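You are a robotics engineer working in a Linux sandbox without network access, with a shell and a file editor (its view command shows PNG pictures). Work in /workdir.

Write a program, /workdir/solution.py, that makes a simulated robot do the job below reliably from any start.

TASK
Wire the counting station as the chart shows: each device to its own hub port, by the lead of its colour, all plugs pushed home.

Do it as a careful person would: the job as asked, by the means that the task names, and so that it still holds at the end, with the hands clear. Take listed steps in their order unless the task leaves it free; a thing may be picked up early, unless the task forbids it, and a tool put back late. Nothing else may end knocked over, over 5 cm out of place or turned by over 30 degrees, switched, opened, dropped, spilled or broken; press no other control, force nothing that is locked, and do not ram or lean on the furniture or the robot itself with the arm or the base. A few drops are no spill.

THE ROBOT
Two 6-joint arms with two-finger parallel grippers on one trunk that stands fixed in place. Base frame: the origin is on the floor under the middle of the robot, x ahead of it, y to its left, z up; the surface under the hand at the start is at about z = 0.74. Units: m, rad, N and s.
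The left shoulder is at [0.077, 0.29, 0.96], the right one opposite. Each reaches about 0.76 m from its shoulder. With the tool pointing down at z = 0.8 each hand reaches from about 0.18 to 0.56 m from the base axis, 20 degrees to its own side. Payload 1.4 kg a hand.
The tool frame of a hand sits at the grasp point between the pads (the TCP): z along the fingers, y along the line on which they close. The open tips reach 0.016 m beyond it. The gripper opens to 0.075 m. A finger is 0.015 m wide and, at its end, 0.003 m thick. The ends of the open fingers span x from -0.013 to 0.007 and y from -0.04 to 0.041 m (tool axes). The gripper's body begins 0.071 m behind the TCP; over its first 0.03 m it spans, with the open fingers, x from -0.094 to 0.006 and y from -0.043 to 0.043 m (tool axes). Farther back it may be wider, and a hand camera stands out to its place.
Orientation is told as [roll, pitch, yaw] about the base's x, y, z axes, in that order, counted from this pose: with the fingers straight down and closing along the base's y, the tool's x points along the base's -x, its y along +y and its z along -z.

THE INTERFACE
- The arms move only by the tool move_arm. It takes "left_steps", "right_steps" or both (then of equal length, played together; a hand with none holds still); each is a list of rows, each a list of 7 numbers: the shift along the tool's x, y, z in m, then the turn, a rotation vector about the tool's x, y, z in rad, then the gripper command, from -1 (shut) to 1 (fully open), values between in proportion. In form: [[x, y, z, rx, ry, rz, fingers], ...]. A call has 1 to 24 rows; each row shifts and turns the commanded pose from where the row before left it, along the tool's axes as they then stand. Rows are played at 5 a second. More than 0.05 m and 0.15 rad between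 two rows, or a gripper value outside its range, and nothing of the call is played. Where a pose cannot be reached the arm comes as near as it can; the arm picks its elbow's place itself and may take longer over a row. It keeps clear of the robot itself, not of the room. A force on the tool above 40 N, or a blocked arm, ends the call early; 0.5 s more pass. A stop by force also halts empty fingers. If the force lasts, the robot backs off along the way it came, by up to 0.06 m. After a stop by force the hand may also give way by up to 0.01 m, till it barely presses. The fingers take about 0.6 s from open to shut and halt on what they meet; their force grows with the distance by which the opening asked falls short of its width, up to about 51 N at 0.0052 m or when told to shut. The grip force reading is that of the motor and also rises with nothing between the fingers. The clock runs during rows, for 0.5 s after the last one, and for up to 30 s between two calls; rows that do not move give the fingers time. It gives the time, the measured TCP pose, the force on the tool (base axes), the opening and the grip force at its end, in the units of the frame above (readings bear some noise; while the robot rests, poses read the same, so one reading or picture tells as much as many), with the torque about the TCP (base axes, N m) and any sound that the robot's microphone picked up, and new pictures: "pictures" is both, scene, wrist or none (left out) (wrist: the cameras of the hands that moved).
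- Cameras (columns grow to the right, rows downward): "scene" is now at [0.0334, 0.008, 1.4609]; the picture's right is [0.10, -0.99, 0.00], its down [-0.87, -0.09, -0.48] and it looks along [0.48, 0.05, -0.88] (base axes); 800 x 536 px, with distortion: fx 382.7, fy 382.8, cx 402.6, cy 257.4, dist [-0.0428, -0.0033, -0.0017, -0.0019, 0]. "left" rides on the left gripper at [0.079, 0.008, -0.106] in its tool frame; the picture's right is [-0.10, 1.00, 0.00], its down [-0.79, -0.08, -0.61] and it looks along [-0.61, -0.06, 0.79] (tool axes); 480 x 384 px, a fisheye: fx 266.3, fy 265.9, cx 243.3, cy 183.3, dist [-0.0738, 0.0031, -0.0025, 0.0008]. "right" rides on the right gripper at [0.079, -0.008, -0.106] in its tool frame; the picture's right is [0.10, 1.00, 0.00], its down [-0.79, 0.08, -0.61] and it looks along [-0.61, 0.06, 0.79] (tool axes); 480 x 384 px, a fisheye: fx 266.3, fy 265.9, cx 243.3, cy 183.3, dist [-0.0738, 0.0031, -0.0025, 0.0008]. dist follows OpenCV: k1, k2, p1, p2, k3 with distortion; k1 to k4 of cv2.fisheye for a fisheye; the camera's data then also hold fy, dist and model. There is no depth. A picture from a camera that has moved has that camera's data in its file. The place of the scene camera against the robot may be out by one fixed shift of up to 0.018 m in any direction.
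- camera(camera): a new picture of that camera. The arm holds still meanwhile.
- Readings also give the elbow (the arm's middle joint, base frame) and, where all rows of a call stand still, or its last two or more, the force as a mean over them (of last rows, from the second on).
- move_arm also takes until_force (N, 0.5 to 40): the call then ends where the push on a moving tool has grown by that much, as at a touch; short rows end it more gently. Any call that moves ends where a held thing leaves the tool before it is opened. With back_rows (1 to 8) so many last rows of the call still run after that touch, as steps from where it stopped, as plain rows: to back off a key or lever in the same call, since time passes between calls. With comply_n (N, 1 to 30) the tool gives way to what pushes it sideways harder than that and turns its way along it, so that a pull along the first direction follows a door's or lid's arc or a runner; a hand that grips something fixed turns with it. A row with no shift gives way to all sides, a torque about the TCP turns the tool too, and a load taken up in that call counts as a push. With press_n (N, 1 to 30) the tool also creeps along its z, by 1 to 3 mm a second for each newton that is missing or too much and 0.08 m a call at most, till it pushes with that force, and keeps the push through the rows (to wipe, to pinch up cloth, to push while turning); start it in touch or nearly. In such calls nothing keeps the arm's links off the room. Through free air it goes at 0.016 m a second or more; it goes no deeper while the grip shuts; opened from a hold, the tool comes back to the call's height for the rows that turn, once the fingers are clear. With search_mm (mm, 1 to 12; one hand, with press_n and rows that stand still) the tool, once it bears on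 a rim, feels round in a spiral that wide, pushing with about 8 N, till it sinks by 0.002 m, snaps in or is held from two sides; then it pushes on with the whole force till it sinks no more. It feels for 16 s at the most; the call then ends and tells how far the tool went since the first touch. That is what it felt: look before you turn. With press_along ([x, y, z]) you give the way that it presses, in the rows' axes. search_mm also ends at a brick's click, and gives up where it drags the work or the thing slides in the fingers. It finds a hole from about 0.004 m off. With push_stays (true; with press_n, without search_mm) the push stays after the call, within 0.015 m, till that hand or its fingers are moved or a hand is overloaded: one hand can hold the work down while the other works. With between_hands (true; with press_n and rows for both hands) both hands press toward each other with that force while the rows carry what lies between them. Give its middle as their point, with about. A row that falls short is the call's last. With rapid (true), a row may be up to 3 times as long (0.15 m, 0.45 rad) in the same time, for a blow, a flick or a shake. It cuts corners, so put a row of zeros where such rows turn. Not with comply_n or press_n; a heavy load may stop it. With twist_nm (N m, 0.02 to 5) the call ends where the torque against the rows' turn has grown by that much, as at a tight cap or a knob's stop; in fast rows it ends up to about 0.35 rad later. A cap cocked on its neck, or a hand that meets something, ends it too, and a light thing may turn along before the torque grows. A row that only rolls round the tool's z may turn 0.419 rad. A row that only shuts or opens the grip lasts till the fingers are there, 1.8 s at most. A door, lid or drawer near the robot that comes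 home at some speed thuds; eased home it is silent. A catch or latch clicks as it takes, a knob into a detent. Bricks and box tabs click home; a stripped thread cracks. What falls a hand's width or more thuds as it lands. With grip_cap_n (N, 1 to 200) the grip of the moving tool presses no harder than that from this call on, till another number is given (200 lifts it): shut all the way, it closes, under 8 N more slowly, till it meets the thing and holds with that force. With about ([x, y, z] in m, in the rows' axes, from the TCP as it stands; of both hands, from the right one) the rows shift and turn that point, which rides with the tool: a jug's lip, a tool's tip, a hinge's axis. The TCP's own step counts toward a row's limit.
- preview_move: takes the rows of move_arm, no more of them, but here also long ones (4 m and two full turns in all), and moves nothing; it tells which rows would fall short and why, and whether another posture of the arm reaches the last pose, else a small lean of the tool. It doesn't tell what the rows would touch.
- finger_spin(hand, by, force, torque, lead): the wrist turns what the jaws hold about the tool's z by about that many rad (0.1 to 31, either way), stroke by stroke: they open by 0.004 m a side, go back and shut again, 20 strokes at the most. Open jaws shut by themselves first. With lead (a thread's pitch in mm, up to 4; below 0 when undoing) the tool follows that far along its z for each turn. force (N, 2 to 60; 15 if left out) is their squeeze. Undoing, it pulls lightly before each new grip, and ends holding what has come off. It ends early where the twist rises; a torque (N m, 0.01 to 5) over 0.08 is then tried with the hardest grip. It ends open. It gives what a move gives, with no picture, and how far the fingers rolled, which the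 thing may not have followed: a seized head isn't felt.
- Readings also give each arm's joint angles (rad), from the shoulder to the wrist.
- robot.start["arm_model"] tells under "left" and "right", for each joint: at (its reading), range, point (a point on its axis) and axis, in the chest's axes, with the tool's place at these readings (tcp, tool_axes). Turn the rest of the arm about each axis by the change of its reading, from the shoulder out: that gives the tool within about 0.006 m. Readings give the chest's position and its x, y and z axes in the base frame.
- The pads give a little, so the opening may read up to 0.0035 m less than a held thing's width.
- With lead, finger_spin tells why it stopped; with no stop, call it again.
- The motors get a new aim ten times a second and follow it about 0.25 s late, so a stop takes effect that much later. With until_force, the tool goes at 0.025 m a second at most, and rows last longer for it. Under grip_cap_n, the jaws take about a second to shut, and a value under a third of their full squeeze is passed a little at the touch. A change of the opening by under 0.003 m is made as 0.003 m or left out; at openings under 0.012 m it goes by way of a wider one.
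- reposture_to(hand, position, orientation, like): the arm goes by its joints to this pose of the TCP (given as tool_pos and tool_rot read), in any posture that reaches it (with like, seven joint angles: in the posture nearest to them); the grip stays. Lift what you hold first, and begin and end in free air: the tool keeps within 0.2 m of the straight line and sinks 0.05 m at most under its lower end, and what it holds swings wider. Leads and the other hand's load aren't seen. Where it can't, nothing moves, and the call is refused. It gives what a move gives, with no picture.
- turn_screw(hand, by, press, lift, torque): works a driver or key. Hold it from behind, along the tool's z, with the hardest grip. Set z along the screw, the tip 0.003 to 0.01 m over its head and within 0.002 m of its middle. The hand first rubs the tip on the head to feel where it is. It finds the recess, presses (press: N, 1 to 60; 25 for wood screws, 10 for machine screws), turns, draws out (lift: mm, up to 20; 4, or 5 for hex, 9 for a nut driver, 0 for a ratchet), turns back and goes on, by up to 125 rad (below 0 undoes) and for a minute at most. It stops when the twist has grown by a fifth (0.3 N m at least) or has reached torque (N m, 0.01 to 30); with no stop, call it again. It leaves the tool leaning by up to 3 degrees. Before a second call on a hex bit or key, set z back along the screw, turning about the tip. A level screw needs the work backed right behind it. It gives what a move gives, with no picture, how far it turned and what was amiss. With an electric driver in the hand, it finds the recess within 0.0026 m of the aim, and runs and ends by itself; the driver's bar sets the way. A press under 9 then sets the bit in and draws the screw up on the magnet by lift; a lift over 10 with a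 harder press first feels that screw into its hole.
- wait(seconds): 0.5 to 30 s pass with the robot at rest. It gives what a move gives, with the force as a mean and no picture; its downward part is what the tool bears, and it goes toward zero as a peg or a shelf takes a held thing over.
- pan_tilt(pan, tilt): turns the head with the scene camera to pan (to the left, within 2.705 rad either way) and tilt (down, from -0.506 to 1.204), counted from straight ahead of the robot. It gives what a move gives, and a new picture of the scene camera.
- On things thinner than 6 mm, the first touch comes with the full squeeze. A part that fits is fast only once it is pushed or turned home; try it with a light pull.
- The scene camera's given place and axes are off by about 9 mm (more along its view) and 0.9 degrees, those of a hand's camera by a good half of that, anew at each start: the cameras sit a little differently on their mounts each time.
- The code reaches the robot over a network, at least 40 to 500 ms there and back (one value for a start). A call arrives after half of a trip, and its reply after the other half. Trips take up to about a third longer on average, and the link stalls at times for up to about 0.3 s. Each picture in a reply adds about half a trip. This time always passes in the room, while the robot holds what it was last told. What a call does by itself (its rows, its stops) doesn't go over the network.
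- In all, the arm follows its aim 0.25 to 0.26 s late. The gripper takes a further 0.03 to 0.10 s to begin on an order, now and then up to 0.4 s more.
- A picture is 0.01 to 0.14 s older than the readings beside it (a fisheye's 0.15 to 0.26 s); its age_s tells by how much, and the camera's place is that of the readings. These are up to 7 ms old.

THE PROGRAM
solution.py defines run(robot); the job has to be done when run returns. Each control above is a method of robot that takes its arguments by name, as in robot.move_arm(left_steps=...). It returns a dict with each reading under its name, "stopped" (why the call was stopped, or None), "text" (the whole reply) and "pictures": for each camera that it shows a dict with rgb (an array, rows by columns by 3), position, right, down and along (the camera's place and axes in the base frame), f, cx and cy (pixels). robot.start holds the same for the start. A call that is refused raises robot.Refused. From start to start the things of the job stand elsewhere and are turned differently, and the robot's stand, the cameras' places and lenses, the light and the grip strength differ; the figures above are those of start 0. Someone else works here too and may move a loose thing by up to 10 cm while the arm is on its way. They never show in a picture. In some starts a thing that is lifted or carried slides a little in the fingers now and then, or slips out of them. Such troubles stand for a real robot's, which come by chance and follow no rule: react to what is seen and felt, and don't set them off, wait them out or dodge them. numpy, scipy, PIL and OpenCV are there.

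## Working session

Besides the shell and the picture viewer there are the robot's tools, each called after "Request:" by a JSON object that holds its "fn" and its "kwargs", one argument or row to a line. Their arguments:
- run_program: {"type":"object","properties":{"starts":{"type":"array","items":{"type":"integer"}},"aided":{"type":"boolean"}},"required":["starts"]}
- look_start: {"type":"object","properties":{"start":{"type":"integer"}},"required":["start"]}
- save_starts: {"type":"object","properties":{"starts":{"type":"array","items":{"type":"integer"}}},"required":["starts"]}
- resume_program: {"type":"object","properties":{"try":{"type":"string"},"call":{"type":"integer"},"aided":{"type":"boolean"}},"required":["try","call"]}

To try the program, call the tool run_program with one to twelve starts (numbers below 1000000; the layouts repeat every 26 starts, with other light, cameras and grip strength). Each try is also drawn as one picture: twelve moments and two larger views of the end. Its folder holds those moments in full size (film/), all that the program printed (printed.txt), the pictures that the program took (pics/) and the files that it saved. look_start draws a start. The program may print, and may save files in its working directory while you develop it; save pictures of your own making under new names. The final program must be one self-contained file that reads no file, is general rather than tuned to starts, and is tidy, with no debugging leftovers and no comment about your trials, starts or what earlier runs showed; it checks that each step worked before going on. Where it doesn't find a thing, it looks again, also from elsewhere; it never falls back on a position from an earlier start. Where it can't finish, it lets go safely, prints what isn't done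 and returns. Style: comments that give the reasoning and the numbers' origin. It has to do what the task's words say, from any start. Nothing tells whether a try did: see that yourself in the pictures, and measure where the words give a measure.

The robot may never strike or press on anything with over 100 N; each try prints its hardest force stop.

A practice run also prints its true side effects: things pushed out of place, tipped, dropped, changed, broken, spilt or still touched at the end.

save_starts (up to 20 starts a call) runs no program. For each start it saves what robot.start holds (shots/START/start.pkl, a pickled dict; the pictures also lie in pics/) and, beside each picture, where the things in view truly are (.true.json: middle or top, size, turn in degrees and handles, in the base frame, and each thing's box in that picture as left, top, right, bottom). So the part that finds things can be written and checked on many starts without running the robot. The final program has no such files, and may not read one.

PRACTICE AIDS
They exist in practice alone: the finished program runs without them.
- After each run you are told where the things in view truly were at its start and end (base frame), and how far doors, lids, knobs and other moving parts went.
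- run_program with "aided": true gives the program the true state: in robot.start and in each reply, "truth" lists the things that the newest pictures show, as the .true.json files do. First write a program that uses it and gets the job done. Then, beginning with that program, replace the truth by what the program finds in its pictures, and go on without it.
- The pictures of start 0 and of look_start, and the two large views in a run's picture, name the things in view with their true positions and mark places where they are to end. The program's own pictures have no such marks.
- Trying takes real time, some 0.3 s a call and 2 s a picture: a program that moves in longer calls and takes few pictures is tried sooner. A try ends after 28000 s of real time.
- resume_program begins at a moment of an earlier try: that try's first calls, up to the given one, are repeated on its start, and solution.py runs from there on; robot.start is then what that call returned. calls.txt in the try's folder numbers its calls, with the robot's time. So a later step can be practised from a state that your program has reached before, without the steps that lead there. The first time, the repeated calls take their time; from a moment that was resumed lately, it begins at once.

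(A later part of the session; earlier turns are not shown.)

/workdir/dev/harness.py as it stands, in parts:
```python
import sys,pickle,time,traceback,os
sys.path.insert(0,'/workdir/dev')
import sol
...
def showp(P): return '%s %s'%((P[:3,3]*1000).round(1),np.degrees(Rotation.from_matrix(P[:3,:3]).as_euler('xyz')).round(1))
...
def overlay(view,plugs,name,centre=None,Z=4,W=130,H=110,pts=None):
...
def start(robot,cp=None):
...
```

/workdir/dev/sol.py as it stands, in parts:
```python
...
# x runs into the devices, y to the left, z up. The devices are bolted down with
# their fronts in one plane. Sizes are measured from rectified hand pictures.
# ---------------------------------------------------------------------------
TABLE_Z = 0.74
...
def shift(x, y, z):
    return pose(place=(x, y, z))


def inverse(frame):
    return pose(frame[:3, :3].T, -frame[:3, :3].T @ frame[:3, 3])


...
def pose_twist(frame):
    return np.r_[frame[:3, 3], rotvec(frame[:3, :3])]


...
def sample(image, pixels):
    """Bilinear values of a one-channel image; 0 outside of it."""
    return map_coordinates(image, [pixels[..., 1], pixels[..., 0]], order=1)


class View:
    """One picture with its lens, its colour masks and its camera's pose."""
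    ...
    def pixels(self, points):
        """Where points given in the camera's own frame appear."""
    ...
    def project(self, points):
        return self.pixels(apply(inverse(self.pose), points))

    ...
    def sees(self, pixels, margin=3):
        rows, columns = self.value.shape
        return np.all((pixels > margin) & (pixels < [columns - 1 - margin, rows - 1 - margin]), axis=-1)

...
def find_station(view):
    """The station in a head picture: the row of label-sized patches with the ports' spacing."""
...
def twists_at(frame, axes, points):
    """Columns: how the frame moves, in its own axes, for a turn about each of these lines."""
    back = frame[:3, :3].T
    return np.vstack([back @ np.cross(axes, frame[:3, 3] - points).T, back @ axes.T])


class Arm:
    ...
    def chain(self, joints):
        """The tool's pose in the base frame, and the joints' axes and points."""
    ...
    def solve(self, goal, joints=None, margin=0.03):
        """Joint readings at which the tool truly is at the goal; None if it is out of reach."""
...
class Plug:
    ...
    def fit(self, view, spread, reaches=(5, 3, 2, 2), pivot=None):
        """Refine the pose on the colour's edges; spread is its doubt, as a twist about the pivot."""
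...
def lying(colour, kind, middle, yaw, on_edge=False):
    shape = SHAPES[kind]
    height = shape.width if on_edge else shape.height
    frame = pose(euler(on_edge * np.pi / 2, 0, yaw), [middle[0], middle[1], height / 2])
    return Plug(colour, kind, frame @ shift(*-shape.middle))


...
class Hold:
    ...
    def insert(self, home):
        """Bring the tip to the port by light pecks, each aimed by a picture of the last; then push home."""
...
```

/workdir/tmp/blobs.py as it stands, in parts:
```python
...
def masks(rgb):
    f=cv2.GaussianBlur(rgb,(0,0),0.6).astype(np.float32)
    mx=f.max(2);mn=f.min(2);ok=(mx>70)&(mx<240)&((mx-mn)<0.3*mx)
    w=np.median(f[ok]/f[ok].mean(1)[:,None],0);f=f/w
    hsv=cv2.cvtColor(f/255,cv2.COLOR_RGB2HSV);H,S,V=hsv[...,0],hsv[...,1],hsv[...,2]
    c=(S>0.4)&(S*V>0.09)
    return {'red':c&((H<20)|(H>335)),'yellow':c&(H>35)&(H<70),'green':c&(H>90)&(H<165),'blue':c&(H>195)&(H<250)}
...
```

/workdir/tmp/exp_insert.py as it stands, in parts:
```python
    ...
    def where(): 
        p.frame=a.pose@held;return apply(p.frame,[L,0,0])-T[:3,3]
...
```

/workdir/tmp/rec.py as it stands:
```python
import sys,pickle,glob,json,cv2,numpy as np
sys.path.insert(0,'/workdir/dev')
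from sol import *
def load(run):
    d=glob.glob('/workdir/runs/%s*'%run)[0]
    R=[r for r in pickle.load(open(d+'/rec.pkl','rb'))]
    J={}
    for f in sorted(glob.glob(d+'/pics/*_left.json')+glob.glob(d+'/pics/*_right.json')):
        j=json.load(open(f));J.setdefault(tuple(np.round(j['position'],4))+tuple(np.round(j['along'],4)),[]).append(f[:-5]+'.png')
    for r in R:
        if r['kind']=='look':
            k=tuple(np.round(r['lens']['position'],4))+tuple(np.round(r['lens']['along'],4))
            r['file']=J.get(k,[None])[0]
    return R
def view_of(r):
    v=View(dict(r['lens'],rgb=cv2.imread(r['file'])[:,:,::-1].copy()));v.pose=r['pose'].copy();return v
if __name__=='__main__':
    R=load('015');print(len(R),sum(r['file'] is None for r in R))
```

View /workdir/tmp/a.png

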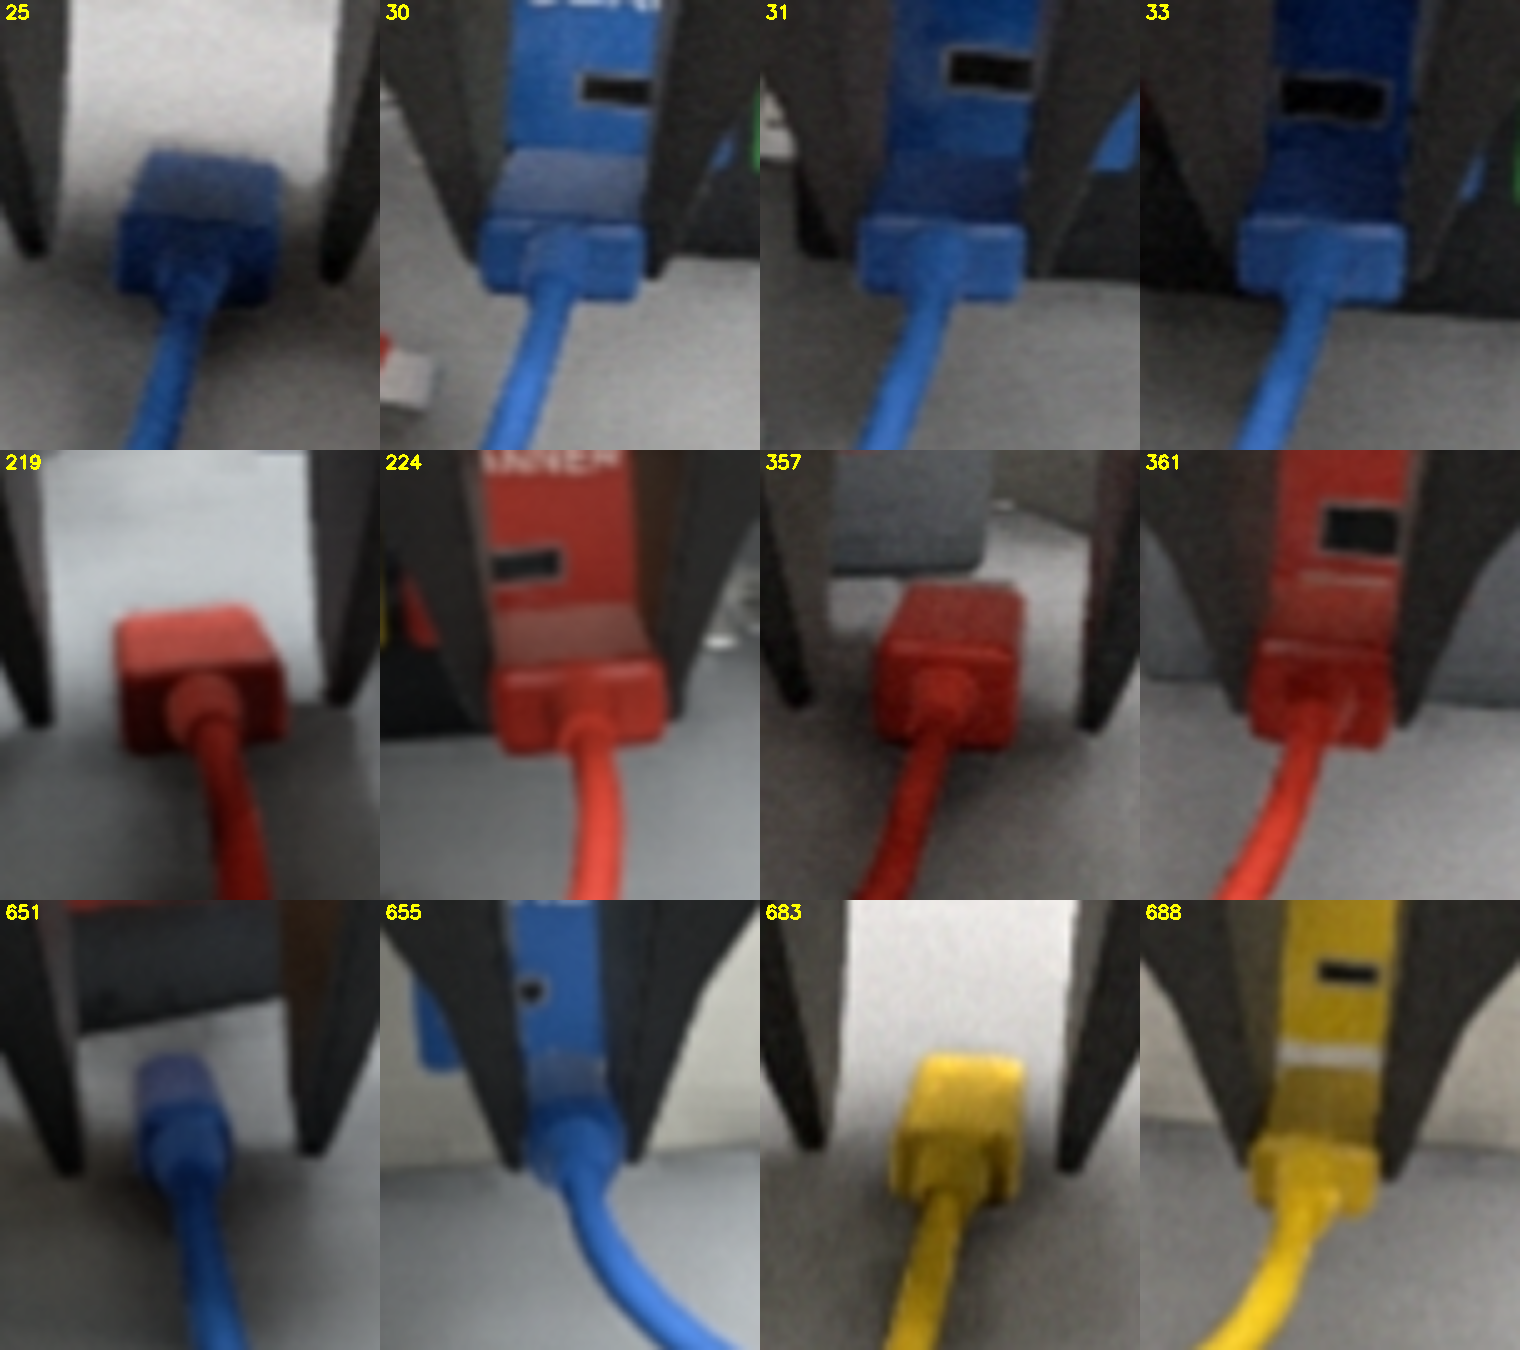

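```bash
cd /workdir; cat > tmp/lag3.py <<'E'
import sys;sys.path.insert(0,'/workdir/tmp')
from rec import *
np.set_printoptions(linewidth=200,suppress=True)
R=load('015');job,_=pickle.load(open('/workdir/runs/015_start3/cp_021.pkl','rb'))
a0,a1=int(sys.argv[1]),int(sys.argv[2])
for r in R:
    if a0<=r['call']<=a1:
        arm=job.arms[r['side']=='right'];q=r['joints'].copy()
        for _ in range(10):
            t,ax,pt=arm.chain(q);q=q+np.linalg.solve(twists_at(t,ax,pt),pose_twist(inverse(t)@r['command']))
        t=arm.chain(r['joints'])[0]
        print(r['call'],r['side'][0],'q',(r['joints']*1000).round(0),'lag',((r['joints']-q)*1000).round(1),'xyz',((r['read'][:3,3]-r['command'][:3,3])*1000).round(1))
E
python3 tmp/lag3.py 60 145; python3 tmp/lag3.py 278 314
```

```text
60 l q [ 707.  555. 2283. -450. 2122.  497.] lag [ 4.6 -9.5  6.7 15.5 -1.5 11.1] xyz [-3.9  0.2  0.2]
62 l q [ 693.  578. 2243. -435. 2110.  475.] lag [15.2 -2.4  7.3 35.4 -4.7  8.8] xyz [-10.5  -0.4  -5.7]
64 l q [ 693.  569. 2246. -435. 2110.  475.] lag [15.6 -6.2  8.8 32.6 -0.9 10.2] xyz [-10.3  -0.7  -4.5]
66 l q [ 686.  571. 2250. -438. 2103.  469.] lag [12.1 -4.2  8.1 35.6 -5.3  7.8] xyz [-10.3   0.1  -5.1]
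67 l q [ 684.  572. 2244. -433. 2098.  464.] lag [ 38.5  -0.9  44.4 125.8 -39.5  10.4] xyz [-41.7   3.  -32. ]
69 l q [ 688.  571. 2251. -442. 2101.  471.] lag [14.9 -3.9 12.  31.5 -7.4  6.4] xyz [-11.3  -0.   -6. ]
71 l q [ 684.  569. 2251. -438. 2094.  464.] lag [ 10.9  -2.2   8.4  33.2 -13.4   2. ] xyz [-10.4   0.2  -6.6]
73 l q [ 682.  567. 2255. -440. 2094.  464.] lag [  8.4  -2.   12.5  29.1 -14.    2.9] xyz [-10.4   0.4  -6.6]
74 l q [ 681.  569. 2246. -433. 2093.  463.] lag [ 36.2   2.3  45.  122.4 -43.7   9.1] xyz [-41.8   3.3 -33.3]
76 l q [ 686.  572. 2248. -435. 2101.  473.] lag [13.   1.2  9.2 35.2 -7.7  7.7] xyz [-11.4   0.3  -7.9]
78 l q [ 686.  569. 2251. -438. 2101.  473.] lag [11.9  3.1  9.8 27.1 -7.1 10.6] xyz [-10.5   0.1  -7.6]
79 l q [ 682.  571. 2246. -436. 2091.  461.] lag [ 36.7   7.7  45.6 115.8 -46.4   6.3] xyz [-41.9   2.8 -34.7]
81 l q [ 686.  569. 2251. -438. 2107.  469.] lag [12.9  1.9 12.3 28.6 -1.7  3. ] xyz [-11.5   1.8  -8.1]
83 l q [ 688.  560. 2251. -435. 2105.  464.] lag [11.8 -5.8 12.  26.7 -4.6 -0.5] xyz [-10.    0.5  -5. ]
85 l q [ 681.  576. 2248. -436. 2093.  463.] lag [  5.7   3.1   8.8  33.3 -15.9  -0.2] xyz [-10.5   2.   -8.7]
87 l q [ 686.  567. 2250. -433. 2098.  464.] lag [  9.3   3.3  11.1  26.6 -12.1  -0.7] xyz [-10.1   1.4  -8.3]
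88 l q [ 682.  571. 2238. -417. 2094.  459.] lag [ 34.6   8.5  41.1 129.9 -45.7   2.5] xyz [-41.9   4.  -35. ]
90 l q [ 682.  565. 2251. -433. 2096.  469.] lag [  6.9   0.4  14.6  27.9 -14.3   0.9] xyz [-11.5   2.2  -9. ]
92 l q [ 684.  569. 2244. -426. 2093.  464.] lag [  6.4   5.4   7.6  30.9 -17.7  -1.8] xyz [-10.5   1.6  -9.5]
100 l q [ 658.  421. 2210.  -31. 1878.  461.] lag [-2.2 -0.2 -1.7  1.6 -1.4 -0.5] xyz [1.4 0.1 0.7]
103 l q [ 663.  560. 2229. -190. 1880.  466.] lag [-2.6 -6.7 -1.6  2.  -0.3  3.8] xyz [ 1.9 -0.4  2.8]
107 l q [ 620.  508. 1894.  469. 1785.  611.] lag [ 3.4 -7.9 -1.4  8.5 -0.3 -1.3] xyz [-0.7 -0.5  2.9]
108 l q [ 702.  559. 2271. -429. 2112.  501.] lag [ 4.7 -3.9  6.7  6.9 -1.4  2.7] xyz [-3.8  0.4 -1.3]
110 l q [ 688.  572. 2236. -414. 2105.  482.] lag [10.5 -6.9 14.2 20.8 -0.2  2.9] xyz [-9.   1.4 -4. ]
112 l q [ 684.  569. 2239. -414. 2098.  480.] lag [ 7.9 -4.7 13.  24.1 -6.1  1.3] xyz [-9.1  1.9 -5. ]
113 l q [ 681.  572. 2227. -396. 2093.  475.] lag [ 34.1   0.9  43.  129.2 -42.2   2. ] xyz [-41.2   4.8 -32.4]
115 l q [ 686.  569. 2232. -405. 2096.  483.] lag [11.9 -6.5  9.1 34.8 -8.   1.1] xyz [-10.5   0.5  -5.1]
117 l q [ 682.  564. 2243. -414. 2100.  482.] lag [ 9.3 -6.8 13.2 26.7 -2.1  5.1] xyz [-9.5  1.5 -4.2]
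119 l q [ 684.  567. 2239. -415. 2098.  482.] lag [ 9.5 -6.4 10.7 26.1 -4.9  3.6] xyz [-9.1  1.1 -4.4]
120 l q [ 682.  571. 2227. -400. 2096.  478.] lag [ 37.4   0.4  39.5 129.4 -37.6   7.2] xyz [-41.2   3.1 -31.5]
122 l q [ 682.  569. 2241. -415. 2100.  489.] lag [10.1 -6.  14.4 29.7 -2.5  7.9] xyz [-10.5   1.3  -5.2]
123 l q [ 681.  571. 2232. -407. 2094.  478.] lag [ 37.    0.9  43.6 123.3 -38.8   7.8] xyz [-41.4   3.9 -31.6]
125 l q [ 684.  567. 2236. -407. 2101.  482.] lag [12.4 -5.8  8.3 37.2 -1.3  2.4] xyz [-10.3   0.6  -5.1]
126 l q [ 682.  569. 2232. -405. 2098.  478.] lag [ 38.2  -1.3  44.2 125.4 -34.5   7.1] xyz [-41.4   3.8 -31.3]
128 l q [ 684.  569. 2238. -412. 2098.  483.] lag [12.8 -5.4  9.9 34.1 -4.1  2.9] xyz [-10.6   0.4  -5.1]
129 l q [ 681.  571. 2227. -400. 2094.  478.] lag [ 38.    1.5  37.6 131.  -38.    7.3] xyz [-41.4   2.8 -31.9]
131 l q [ 682.  567. 2241. -414. 2098.  482.] lag [12.  -6.1 11.8 32.2 -3.1  2.1] xyz [-10.5   1.4  -5.2]
132 l q [ 679.  569. 2231. -400. 2094.  478.] lag [ 37.1   0.8  39.7 132.9 -37.1   9.4] xyz [-41.6   3.5 -32. ]
134 l q [ 684.  565. 2238. -408. 2094.  480.] lag [12.9 -7.9  9.5 37.5 -7.4  0.7] xyz [-10.5   0.5  -4.5]
136 l q [ 682.  565. 2241. -414. 2098.  478.] lag [11.1 -6.9  7.7 32.6 -2.3  2.9] xyz [-9.3  0.6 -3.9]
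137 l q [ 681.  567. 2227. -393. 2094.  476.] lag [ 39.3  -2.5  35.8 140.8 -36.2   6.7] xyz [-41.5   3.7 -30.7]
139 l q [ 684.  567. 2236. -407. 2100.  489.] lag [13.4 -8.2  6.3 42.1 -1.6  9.3] xyz [-10.4  -0.1  -4. ]
141 l q [ 684.  569. 2246. -428. 2100.  482.] lag [13.6 -4.8 12.1 21.1 -0.   7.1] xyz [-9.2 -0.4 -3.9]
142 l q [ 682.  569. 2231. -405. 2096.  476.] lag [ 40.6  -2.   38.7 132.3 -34.9   8.4] xyz [-41.3   2.4 -30.6]
144 l q [ 684.  564. 2239. -412. 2098.  487.] lag [ 15.3 -11.4   7.3  39.9  -2.4   8.4] xyz [-10.5  -0.6  -3. ]
278 r q [ 654.  592. 1951.  105. 1857.  576.] lag [ 2.1 -3.3  1.3  2.8 -1.6  0.8] xyz [-1.   0.9  1.1]
280 r q [ 646.  609. 1916.  120. 1850.  564.] lag [  7.4  -6.3  15.1  22.9 -12.2   3.5] xyz [-10.6  -1.2  -3.7]
282 r q [ 641.  607. 1918.  124. 1850.  560.] lag [  6.6  -5.5   8.7  31.  -12.3   3.3] xyz [-10.4  -1.2  -2.8]
283 r q [ 634.  611. 1908.  133. 1845.  553.] lag [ 31.6  -0.6  42.6 147.6 -68.    3.7] xyz [-52.9  -5.2 -28.8]
285 r q [ 637.  609. 1922.  119. 1847.  555.] lag [  6.2  -4.1  11.9  32.3 -18.1  -1.7] xyz [-12.1  -1.3  -4.3]
286 r q [ 630.  614. 1904.  138. 1840.  552.] lag [ 28.1   2.1  36.2 156.8 -73.4   3.9] xyz [-52.9  -5.9 -29. ]
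288 r q [ 637.  604. 1925.  119. 1850.  555.] lag [  5.3  -7.9  15.1  31.8 -16.3  -1.7] xyz [-12.3  -2.5  -4. ]
290 r q [ 642.  606. 1923.  115. 1848.  559.] lag [  5.   -8.   14.8  23.6 -16.2   1.1] xyz [-10.4  -1.4  -2.7]
292 r q [ 639.  606. 1929.  112. 1847.  560.] lag [  4.   -8.1  17.3  25.  -16.8   2.8] xyz [-10.6  -2.   -2.9]
293 r q [ 630.  614. 1904.  138. 1834.  550.] lag [ 26.7   1.1  36.4 158.  -80.7   1.2] xyz [-52.7  -6.1 -28.6]
295 r q [ 637.  606. 1925.  115. 1848.  555.] lag [  4.7  -7.8  14.5  31.5 -19.3  -1.4] xyz [-12.5  -2.3  -3.6]
296 r q [ 628.  611. 1911.  129. 1836.  550.] lag [ 24.8  -2.   43.4 149.1 -79.1   1.3] xyz [-52.8  -6.8 -28.6]
298 r q [ 639.  606. 1925.  113. 1845.  557.] lag [  4.8  -8.5  15.6  28.2 -23.2  -0.1] xyz [-12.1  -1.8  -3.7]
299 r q [ 634.  611. 1915.  122. 1843.  552.] lag [ 29.7  -2.8  49.1 141.3 -72.9   0.2] xyz [-53.1  -6.5 -29.1]
301 r q [ 639.  604. 1929.  110. 1848.  557.] lag [  5.7 -10.5  18.6  26.8 -19.9  -1.1] xyz [-12.2  -2.5  -3.6]
302 r q [ 632.  609. 1918.  119. 1841.  550.] lag [ 27.9  -3.7  50.6 139.  -74.9   0.4] xyz [-52.7  -6.8 -29.1]
304 r q [ 639.  604. 1930.  112. 1854.  559.] lag [  4.2  -9.8  21.1  26.4 -14.7   0.2] xyz [-12.2  -3.5  -3.9]
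306 r q [ 642.  609. 1925.  112. 1852.  559.] lag [  2.3  -6.8  17.3  22.5 -14.5  -0.8] xyz [-10.2  -3.5  -4.1]
308 r q [ 641.  604. 1929.  110. 1848.  559.] lag [  1.7  -9.9  21.1  18.9 -17.9  -1. ] xyz [-10.1  -3.7  -3.5]
309 r q [ 630.  609. 1911.  127. 1836.  553.] lag [ 22.9  -4.1  47.3 142.5 -81.8   1.3] xyz [-52.4  -7.2 -29. ]
311 r q [ 637.  604. 1930.  110. 1848.  557.] lag [  1.  -11.   23.4  23.2 -21.9  -3.5] xyz [-12.1  -4.5  -4.4]
313 r q [ 641.  606. 1927.  112. 1848.  560.] lag [ -0.3 -10.1  22.2  20.3 -20.   -2.2] xyz [-10.4  -4.2  -3.4]
314 r q [ 632.  609. 1913.  124. 1840.  553.] lag [ 22.8  -5.7  52.3 138.4 -79.2  -1.2] xyz [-52.5  -8.5 -29.2]
```

```bash
cd /workdir; awk '$1>=334 && $1<=352' runs/015_start3/printed.txt | cut -c1-150; awk '$1>=652 && $1<=700' runs/015_start3/printed.txt | cut -c1-150; grep -h -A14 "measured\|tip" runs/014_start3/printed.txt | head -60 | cut -c1-170
```

```text
 334   744   took right pitch -0.65 red flat( -63, -56,  12) s204 f0.60 m0.43 w 16.0 held [-9.4  0.  25.3] [180.  -38.1 180. ] end in plug [-17.1   0.
 337   752   measured [-8.5  0.1 27.7] [ 178.3  -58.4 -178.5] m0.73 end in plug [-17.   -0.3  -5.3]
 338   758     tip flat [-8.7 -2.9 -0.7] rpy [ 0.1  0.4 -0.1] F [ 0.8  0.2 -1. ] marks 254
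 340   761     tip flat [1.5 2.1 2. ] rpy [-0.2 -0.  -0.1] F [-2.8 -0.2  1.4] marks 254
 342   765     tip flat [1.5 2.2 2.8] rpy [ 0.2 -0.4 -0. ] F [-1.8 -0.8  0.1] marks 243
 344   768     tip flat [ 2.   0.9 -0.8] rpy [ 0.2 -0.3  0.1] F [-0.  -0.1  0.4] marks 241
 345   771     tip flat [ 4.2  0.2 -0.9] rpy [-0.1 -0.2  0.3] F [-10.1  -1.4   2.3] marks 241
 346   774     tip flat [ 6.6 -0.1 -0.9] rpy [ 0.2 -0.2  0.1] F [-10.4  -0.6   3. ] marks 237
 347   778    ! move_arm None snap []
 347   778     tip flat [10.4 -0.3 -0.8] rpy [ 0.9 -0.5 -0.3] F [-6.4  0.5 -0.2] marks 234
 652  1435   took left pitch -0.65 blue jack( -65, -28, -29) s253 f0.87 m0.60 w 8.8 held [-12.6   0.   24.9] [180. -38. 180.] end in plug [-19.4   0. 
 655  1441   measured [-12.1  -0.5  23.9] [ 179.1  -39.4 -178.3] m0.59 end in plug [-18.2   0.1  -4.8]
 656  1444     tip jack [-10.6  -2.2  -2.2] rpy [-0.2  0.5 -0.1] F [-1.  -0.4 -0.8] marks 205
 658  1448     tip jack [ 0.6 -0.4  0.3] rpy [-0.1  0.2 -0. ] F [-1.6 -0.2 -0.8] marks 223
 659  1451     tip jack [ 7.5 -0.6 -0.2] rpy [ 0.1  0.7 -0.4] F [-6.7 -0.1  0.3] marks 219
 660  1455    ! move_arm None snap []
 660  1455     tip jack [12.9 -0.6 -0.2] rpy [-0.2  0.2 -0.5] F [-5.6 -0.3 -2. ] marks 221
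 666  1464 SURVEY home [1, 2, 5]
 666  1464   sees radi yellow flat( -26,-463,-158) s540 f0.81 m0.81 yellow slim( -43,-419,-158) s411 f0.78 m0.79
 666  1464   detour right pitch -0.3 rev True roll 0 -> yellow slim(-100,-410, -90) s0 f0.00 m0.00
 667  1469   sees fish yellow flat( -25,-465,-159) s401 f0.75 m0.86 yellow slim( -43,-420,-160) s320 f0.86 m0.95
 671  1476   took right pitch -0.3 yellow slim( -43,-420,-160) s320 f0.86 m0.84 w 11.8 held [16.8  0.   7.8] [180.   17.5   0. ] end in plug [-13.7   
 679  1494 SURVEY home [1, 2, 5]
 679  1494   sees radi yellow flat( -40,-463,-133) s533 f0.83 m0.72 yellow slim(-101,-421,-116) s444 f0.82 m0.80
 680  1501   sees fish yellow flat^( -98,-412,-121) s227 f0.68 m0.57 yellow slim(-102,-423,-116) s326 f0.90 m0.88
 684  1508   took right pitch -0.65 yellow slim(-101,-422,-116) s326 f0.90 m0.80 w 11.8 held [-11.9   0.   24. ] [180.  -35.8 180. ] end in plug [-18.
 688  1518   measured [-10.6   1.2  23.8] [-179.6  -34.8  178.5] m0.78 end in plug [-17.3  -0.8  -2.6]
 689  1522     tip slim [-9.   0.2  0.5] rpy [-0.4  0.2  0.3] F [-0.3  0.   0.2] marks 100
 691  1525     tip slim [0.9 1.  0.2] rpy [-0.2  0.3  0.2] F [-2.8  0.7 -0.4] marks 101
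 693  1530     tip slim [ 0.8 -0.4  0.2] rpy [-0.2  0.4  0. ] F [-3.9  0.7  1.2] marks 103
 694  1532     tip slim [2.  0.2 0.2] rpy [0.1 0.6 0.2] F [-10.    0.4   2. ] marks 98
 695  1537    ! move_arm None snap []
 695  1537     tip slim [7.5 0.6 0.2] rpy [ 0.1 -0.2  0.2] F [-5.3 -0.1 -3.6] marks 98
```

```bash
cd /workdir; cat > tmp/lay2.py <<'E'
import sys,pickle;sys.path.insert(0,'/workdir/dev')
from harness import *
T=[]
for s in range(13):
    st=pickle.load(open('/workdir/shots/%d/start.pkl'%s,'rb'));v=View(st['pictures']['scene'])
    import json,glob
    tr=json.load(open(glob.glob('/workdir/shots/%d/**/*scene.true.json'%s,recursive=True)[0]))
    S=find_station(v)
    if S is None: print(s,'none'); v.pose=inverse(shift(0.48,0,TABLE_Z))@v.told
    y,x=np.meshgrid(np.arange(0.58,-0.6,-0.0015),np.arange(0.2,-0.22,-0.0015))
    u=v.project(np.stack([x,y,0*x+0.004],-1)).astype(np.float32)
    im=cv2.remap(v.lens['rgb'],u[...,0],u[...,1],cv2.INTER_CUBIC)[:,:,::-1].copy()
    cv2.putText(im,str(s),(5,22),0,0.8,(0,255,255),2);T.append(im)
T=T[:12]
cv2.imwrite('/workdir/tmp/a.png',np.vstack([np.hstack(T[i:i+2]) for i in range(0,len(T),2)]))
E
python3 tmp/lay2.py
```

```text
1 none
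8 none
10 none
11 none
12 none
```

View /workdir/tmp/a.png

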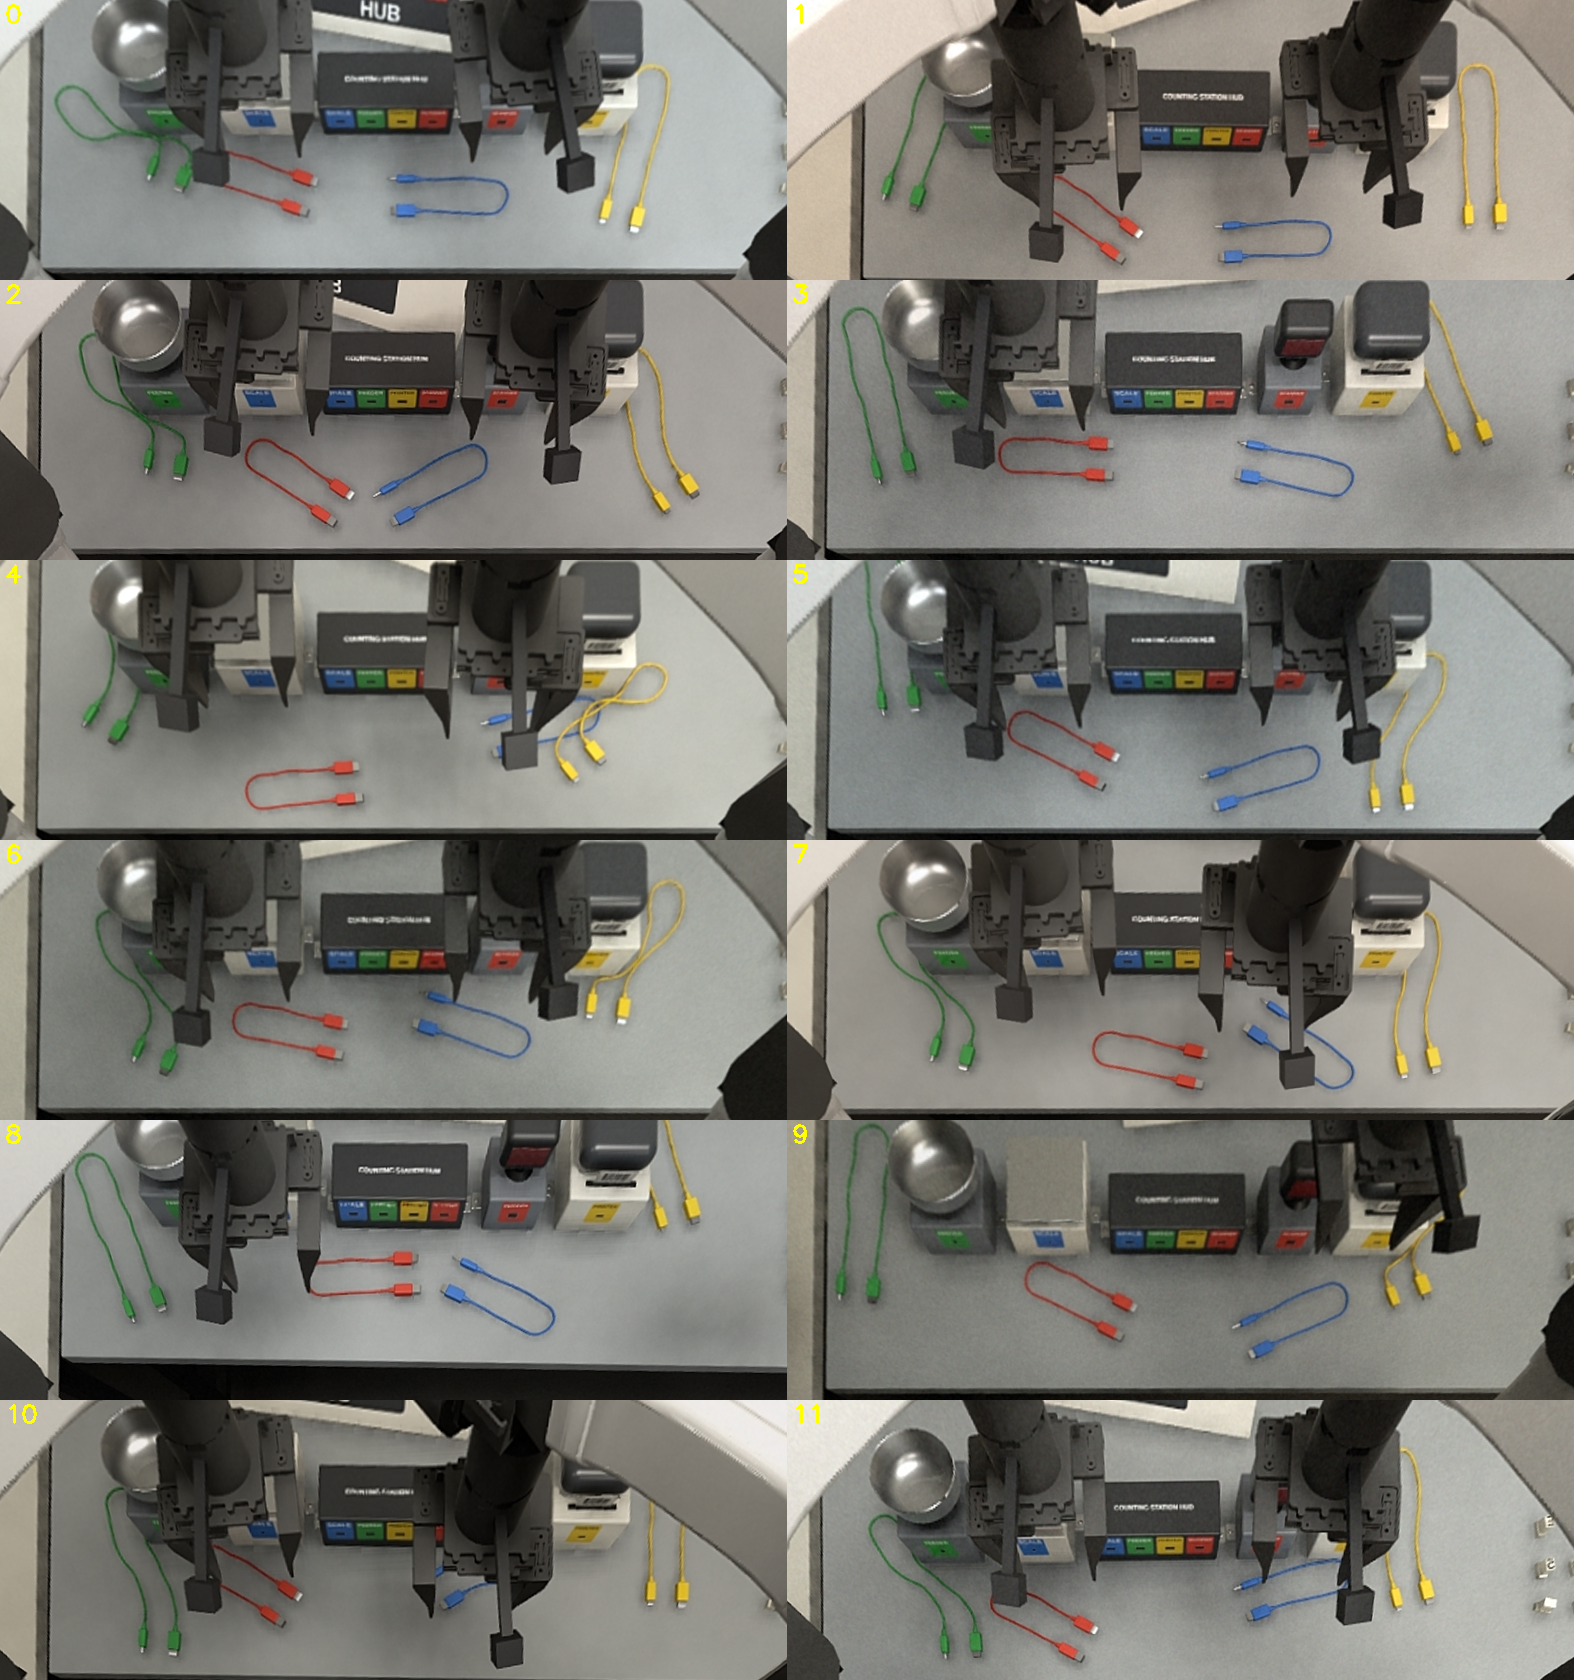

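```bash
cd /workdir; cat > tmp/edge.py <<'E'
import sys,re;sys.path.insert(0,'/workdir/tmp')
from rec import *
import sol
np.set_printoptions(linewidth=200,suppress=True)
R=load('015')
L=open('/workdir/runs/015_start3/printed.txt').read().split('\n')
old=View.edges
def edges2(self,tint,pixels,normals,reach):
    steps=np.arange(-reach-2,reach+2.01,0.5)
    t=np.minimum(sample(tint,pixels[:,None]+steps[:,None]*normals[:,None]),1.6)
    fall=t[:,:-4]-t[:,4:];mid=steps[2:-2]
    fall=np.where((t[:,4:]<1)&(fall>0.4),fall,0)
    worth=fall/(1+(mid/(reach+1))**2)
    coarse=mid[worth.argmax(1)]
    fine = coarse[:, None] + np.arange(-2.25, 2.3, 0.25)
    line = pixels[:, None] + fine[..., None] * normals[:, None]
    colours = np.stack([sample(self.rgb[..., c], line) for c in range(3)], -1)
    contrast = colours[:, 0] - colours[:, -1]
    power = (contrast ** 2).sum(1)
    share = ((colours - colours[:, -1:]) * contrast[:, None]).sum(2) / (power[:, None] + 1e-6)
    found = fine[:, 0] + 0.25 * (np.clip(share, 0, 1).sum(1) - 0.5)
    good = (worth.max(1)>0) & (power > 20 ** 2) & self.sees(line[:, 0]) & self.sees(line[:, -1])
    return np.where(good, found, np.nan)
def edges3(self,mask,pixels,normals,reach):
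    c=[k for k in self.masks if self.masks[k] is mask][0]
    return edges2(self,self.tints[c],pixels,normals,reach)
def edges4(self,mask,pixels,normals,reach):
    c=[k for k in self.masks if self.masks[k] is mask][0]
    return old(self,self.tints[c]*0.8,pixels,normals,reach)
S=[]
for l in L:
    m=re.match(r'\s*(\d+)\s+\d+\s+took \w+ pitch \S+ (\w+) (\w+)\(\s*(-?\d+),\s*(-?\d+),\s*(-?\d+)\)',l)
    if not m: continue
    c=int(m[1]);rs=[r for r in R if r['call']<=c][-2:];row=[]
    for r in rs:
        v=view_of(r)
        for f in (old,edges3,edges4):
            View.edges=f
            p=lying(m[2],m[3],(int(m[4])/1e3,int(m[5])/1e3),np.radians(int(m[6]))).fit(v,[0.003,0.003,0.0007,0.01,0.01,0.05])
            row.append(p.match)
    S.append(row);print(c,m[2],m[3],np.round(row,2))
print(np.mean(S,0).round(3))
E
python3 tmp/edge.py
```

```text
26 blue flat [0.95 0.95 0.93 0.78 0.86 0.82]
56 blue flat [0.79 0.82 0.8  0.64 0.72 0.67]
104 blue flat [0.76 0.79 0.76 0.65 0.65 0.64]
156 blue flat [0.64 0.68 0.65 0.44 0.53 0.5 ]
207 red flat [0.92 0.95 0.91 0.89 0.89 0.85]
220 red flat [0.88 0.88 0.88 0.88 0.93 0.91]
274 red flat [0.62 0.64 0.61 0.49 0.53 0.52]
334 red flat [0.4  0.39 0.39 0.46 0.45 0.45]
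358 red square [0.92 0.93 0.9  0.87 0.87 0.86]
408 red square [0.93 0.94 0.93 0.82 0.81 0.81]
457 red square [0.87 0.87 0.85 0.74 0.73 0.7 ]
483 red square [0.76 0.81 0.77 0.73 0.74 0.72]
533 red square [0.74 0.76 0.75 0.7  0.62 0.62]
556 red square [0.74 0.77 0.74 0.67 0.63 0.61]
604 red square [0.87 0.9  0.89 0.79 0.83 0.81]
652 blue jack [0.92 0.95 0.94 0.57 0.81 0.73]
671 yellow slim [0.95 0.95 0.91 0.85 0.86 0.82]
684 yellow slim [0.88 0.85 0.8  0.76 0.81 0.76]
749 green barrel [0.91 0.91 0.9  0.85 0.88 0.9 ]
763 green barrel [0.88 0.84 0.81 0.87 0.88 0.86]
776 green barrel [0.87 0.92 0.92 0.49 0.59 0.57]
828 green barrel [0.75 0.75 0.73 0.59 0.64 0.59]
[0.816 0.83  0.808 0.706 0.738 0.713]
```

```bash
cd /workdir; cat > tmp/edge2.py <<'E'
exec(open('/workdir/tmp/edge.py').read().split('S=[]')[0])
import os;os.chdir('/workdir/tmp');os.system('rm -f ov_*.jpg')
from harness import overlay,G,showp
View.edges=edges3
for l in L:
    m=re.match(r'\s*(\d+)\s+\d+\s+took \w+ pitch \S+ (\w+) (\w+)\(\s*(-?\d+),\s*(-?\d+),\s*(-?\d+)\)',l)
    if not m or int(m[1]) not in (156,274,334,556,776,828): continue
    c=int(m[1]);rs=[r for r in R if r['call']<=c][-2:]
    for r in rs:
        v=view_of(r);G['calls']=r['call']
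        p=lying(m[2],m[3],(int(m[4])/1e3,int(m[5])/1e3),np.radians(int(m[6]))).fit(v,[0.003,0.003,0.0007,0.01,0.01,0.05])
        overlay(v,[p],'%.2f'%p.match,Z=5,W=80,H=80)
        p.fit(v,[0.003,0.003,0.001,0.2,0.1,0.05]);print(c,p.match,showp(p.frame))
T=[cv2.imread(f) for f in sorted(glob.glob('ov_*.jpg'))]
cv2.imwrite('a.png',np.vstack([np.hstack(T[i:i+4]) for i in range(0,12,4)]))
E
python3 tmp/edge2.py
```

```text
156 0.9247428216754612 [-55.1  64.2   3.3] [ 1.2  8.  -5.6]
156 0.8324429364150934 [-56.6  64.3   4.1] [ 1.8  9.1 -6.4]
274 0.9353520807991297 [-51.7 -68.    3.8] [ -1.6  10.1 -17.2]
274 0.9359015582773539 [-52.9 -67.1   4.1] [  0.3  11.5 -16. ]
334 0.48382636989336886 [-50.4 -54.1   5.7] [-0.4  4.9 11. ]
334 0.6047757493522826 [-45.6 -52.9   4.5] [1.3 8.8 9.7]
556 0.8731653417483632 [ -28.8 -165.3    4.8] [ -2.6   4.  -10.9]
556 0.9514485128518433 [ -33.2 -164.7    5.8] [-0.7  7.6 -9.7]
776 0.9357600901721143 [-118.3  482.5    5.8] [ -0.8  -1.8 110.4]
776 0.47419203074537924 [-118.3  485.2    5.3] [  7.1  -2.9 105.7]
828 0.8244800951104017 [-64.1 309.8   6.2] [ 14.4  -0.4 -30.7]
828 0.7199058722601526 [-67.1 310.8   5.9] [ -3.1   2.3 -33.1]
```

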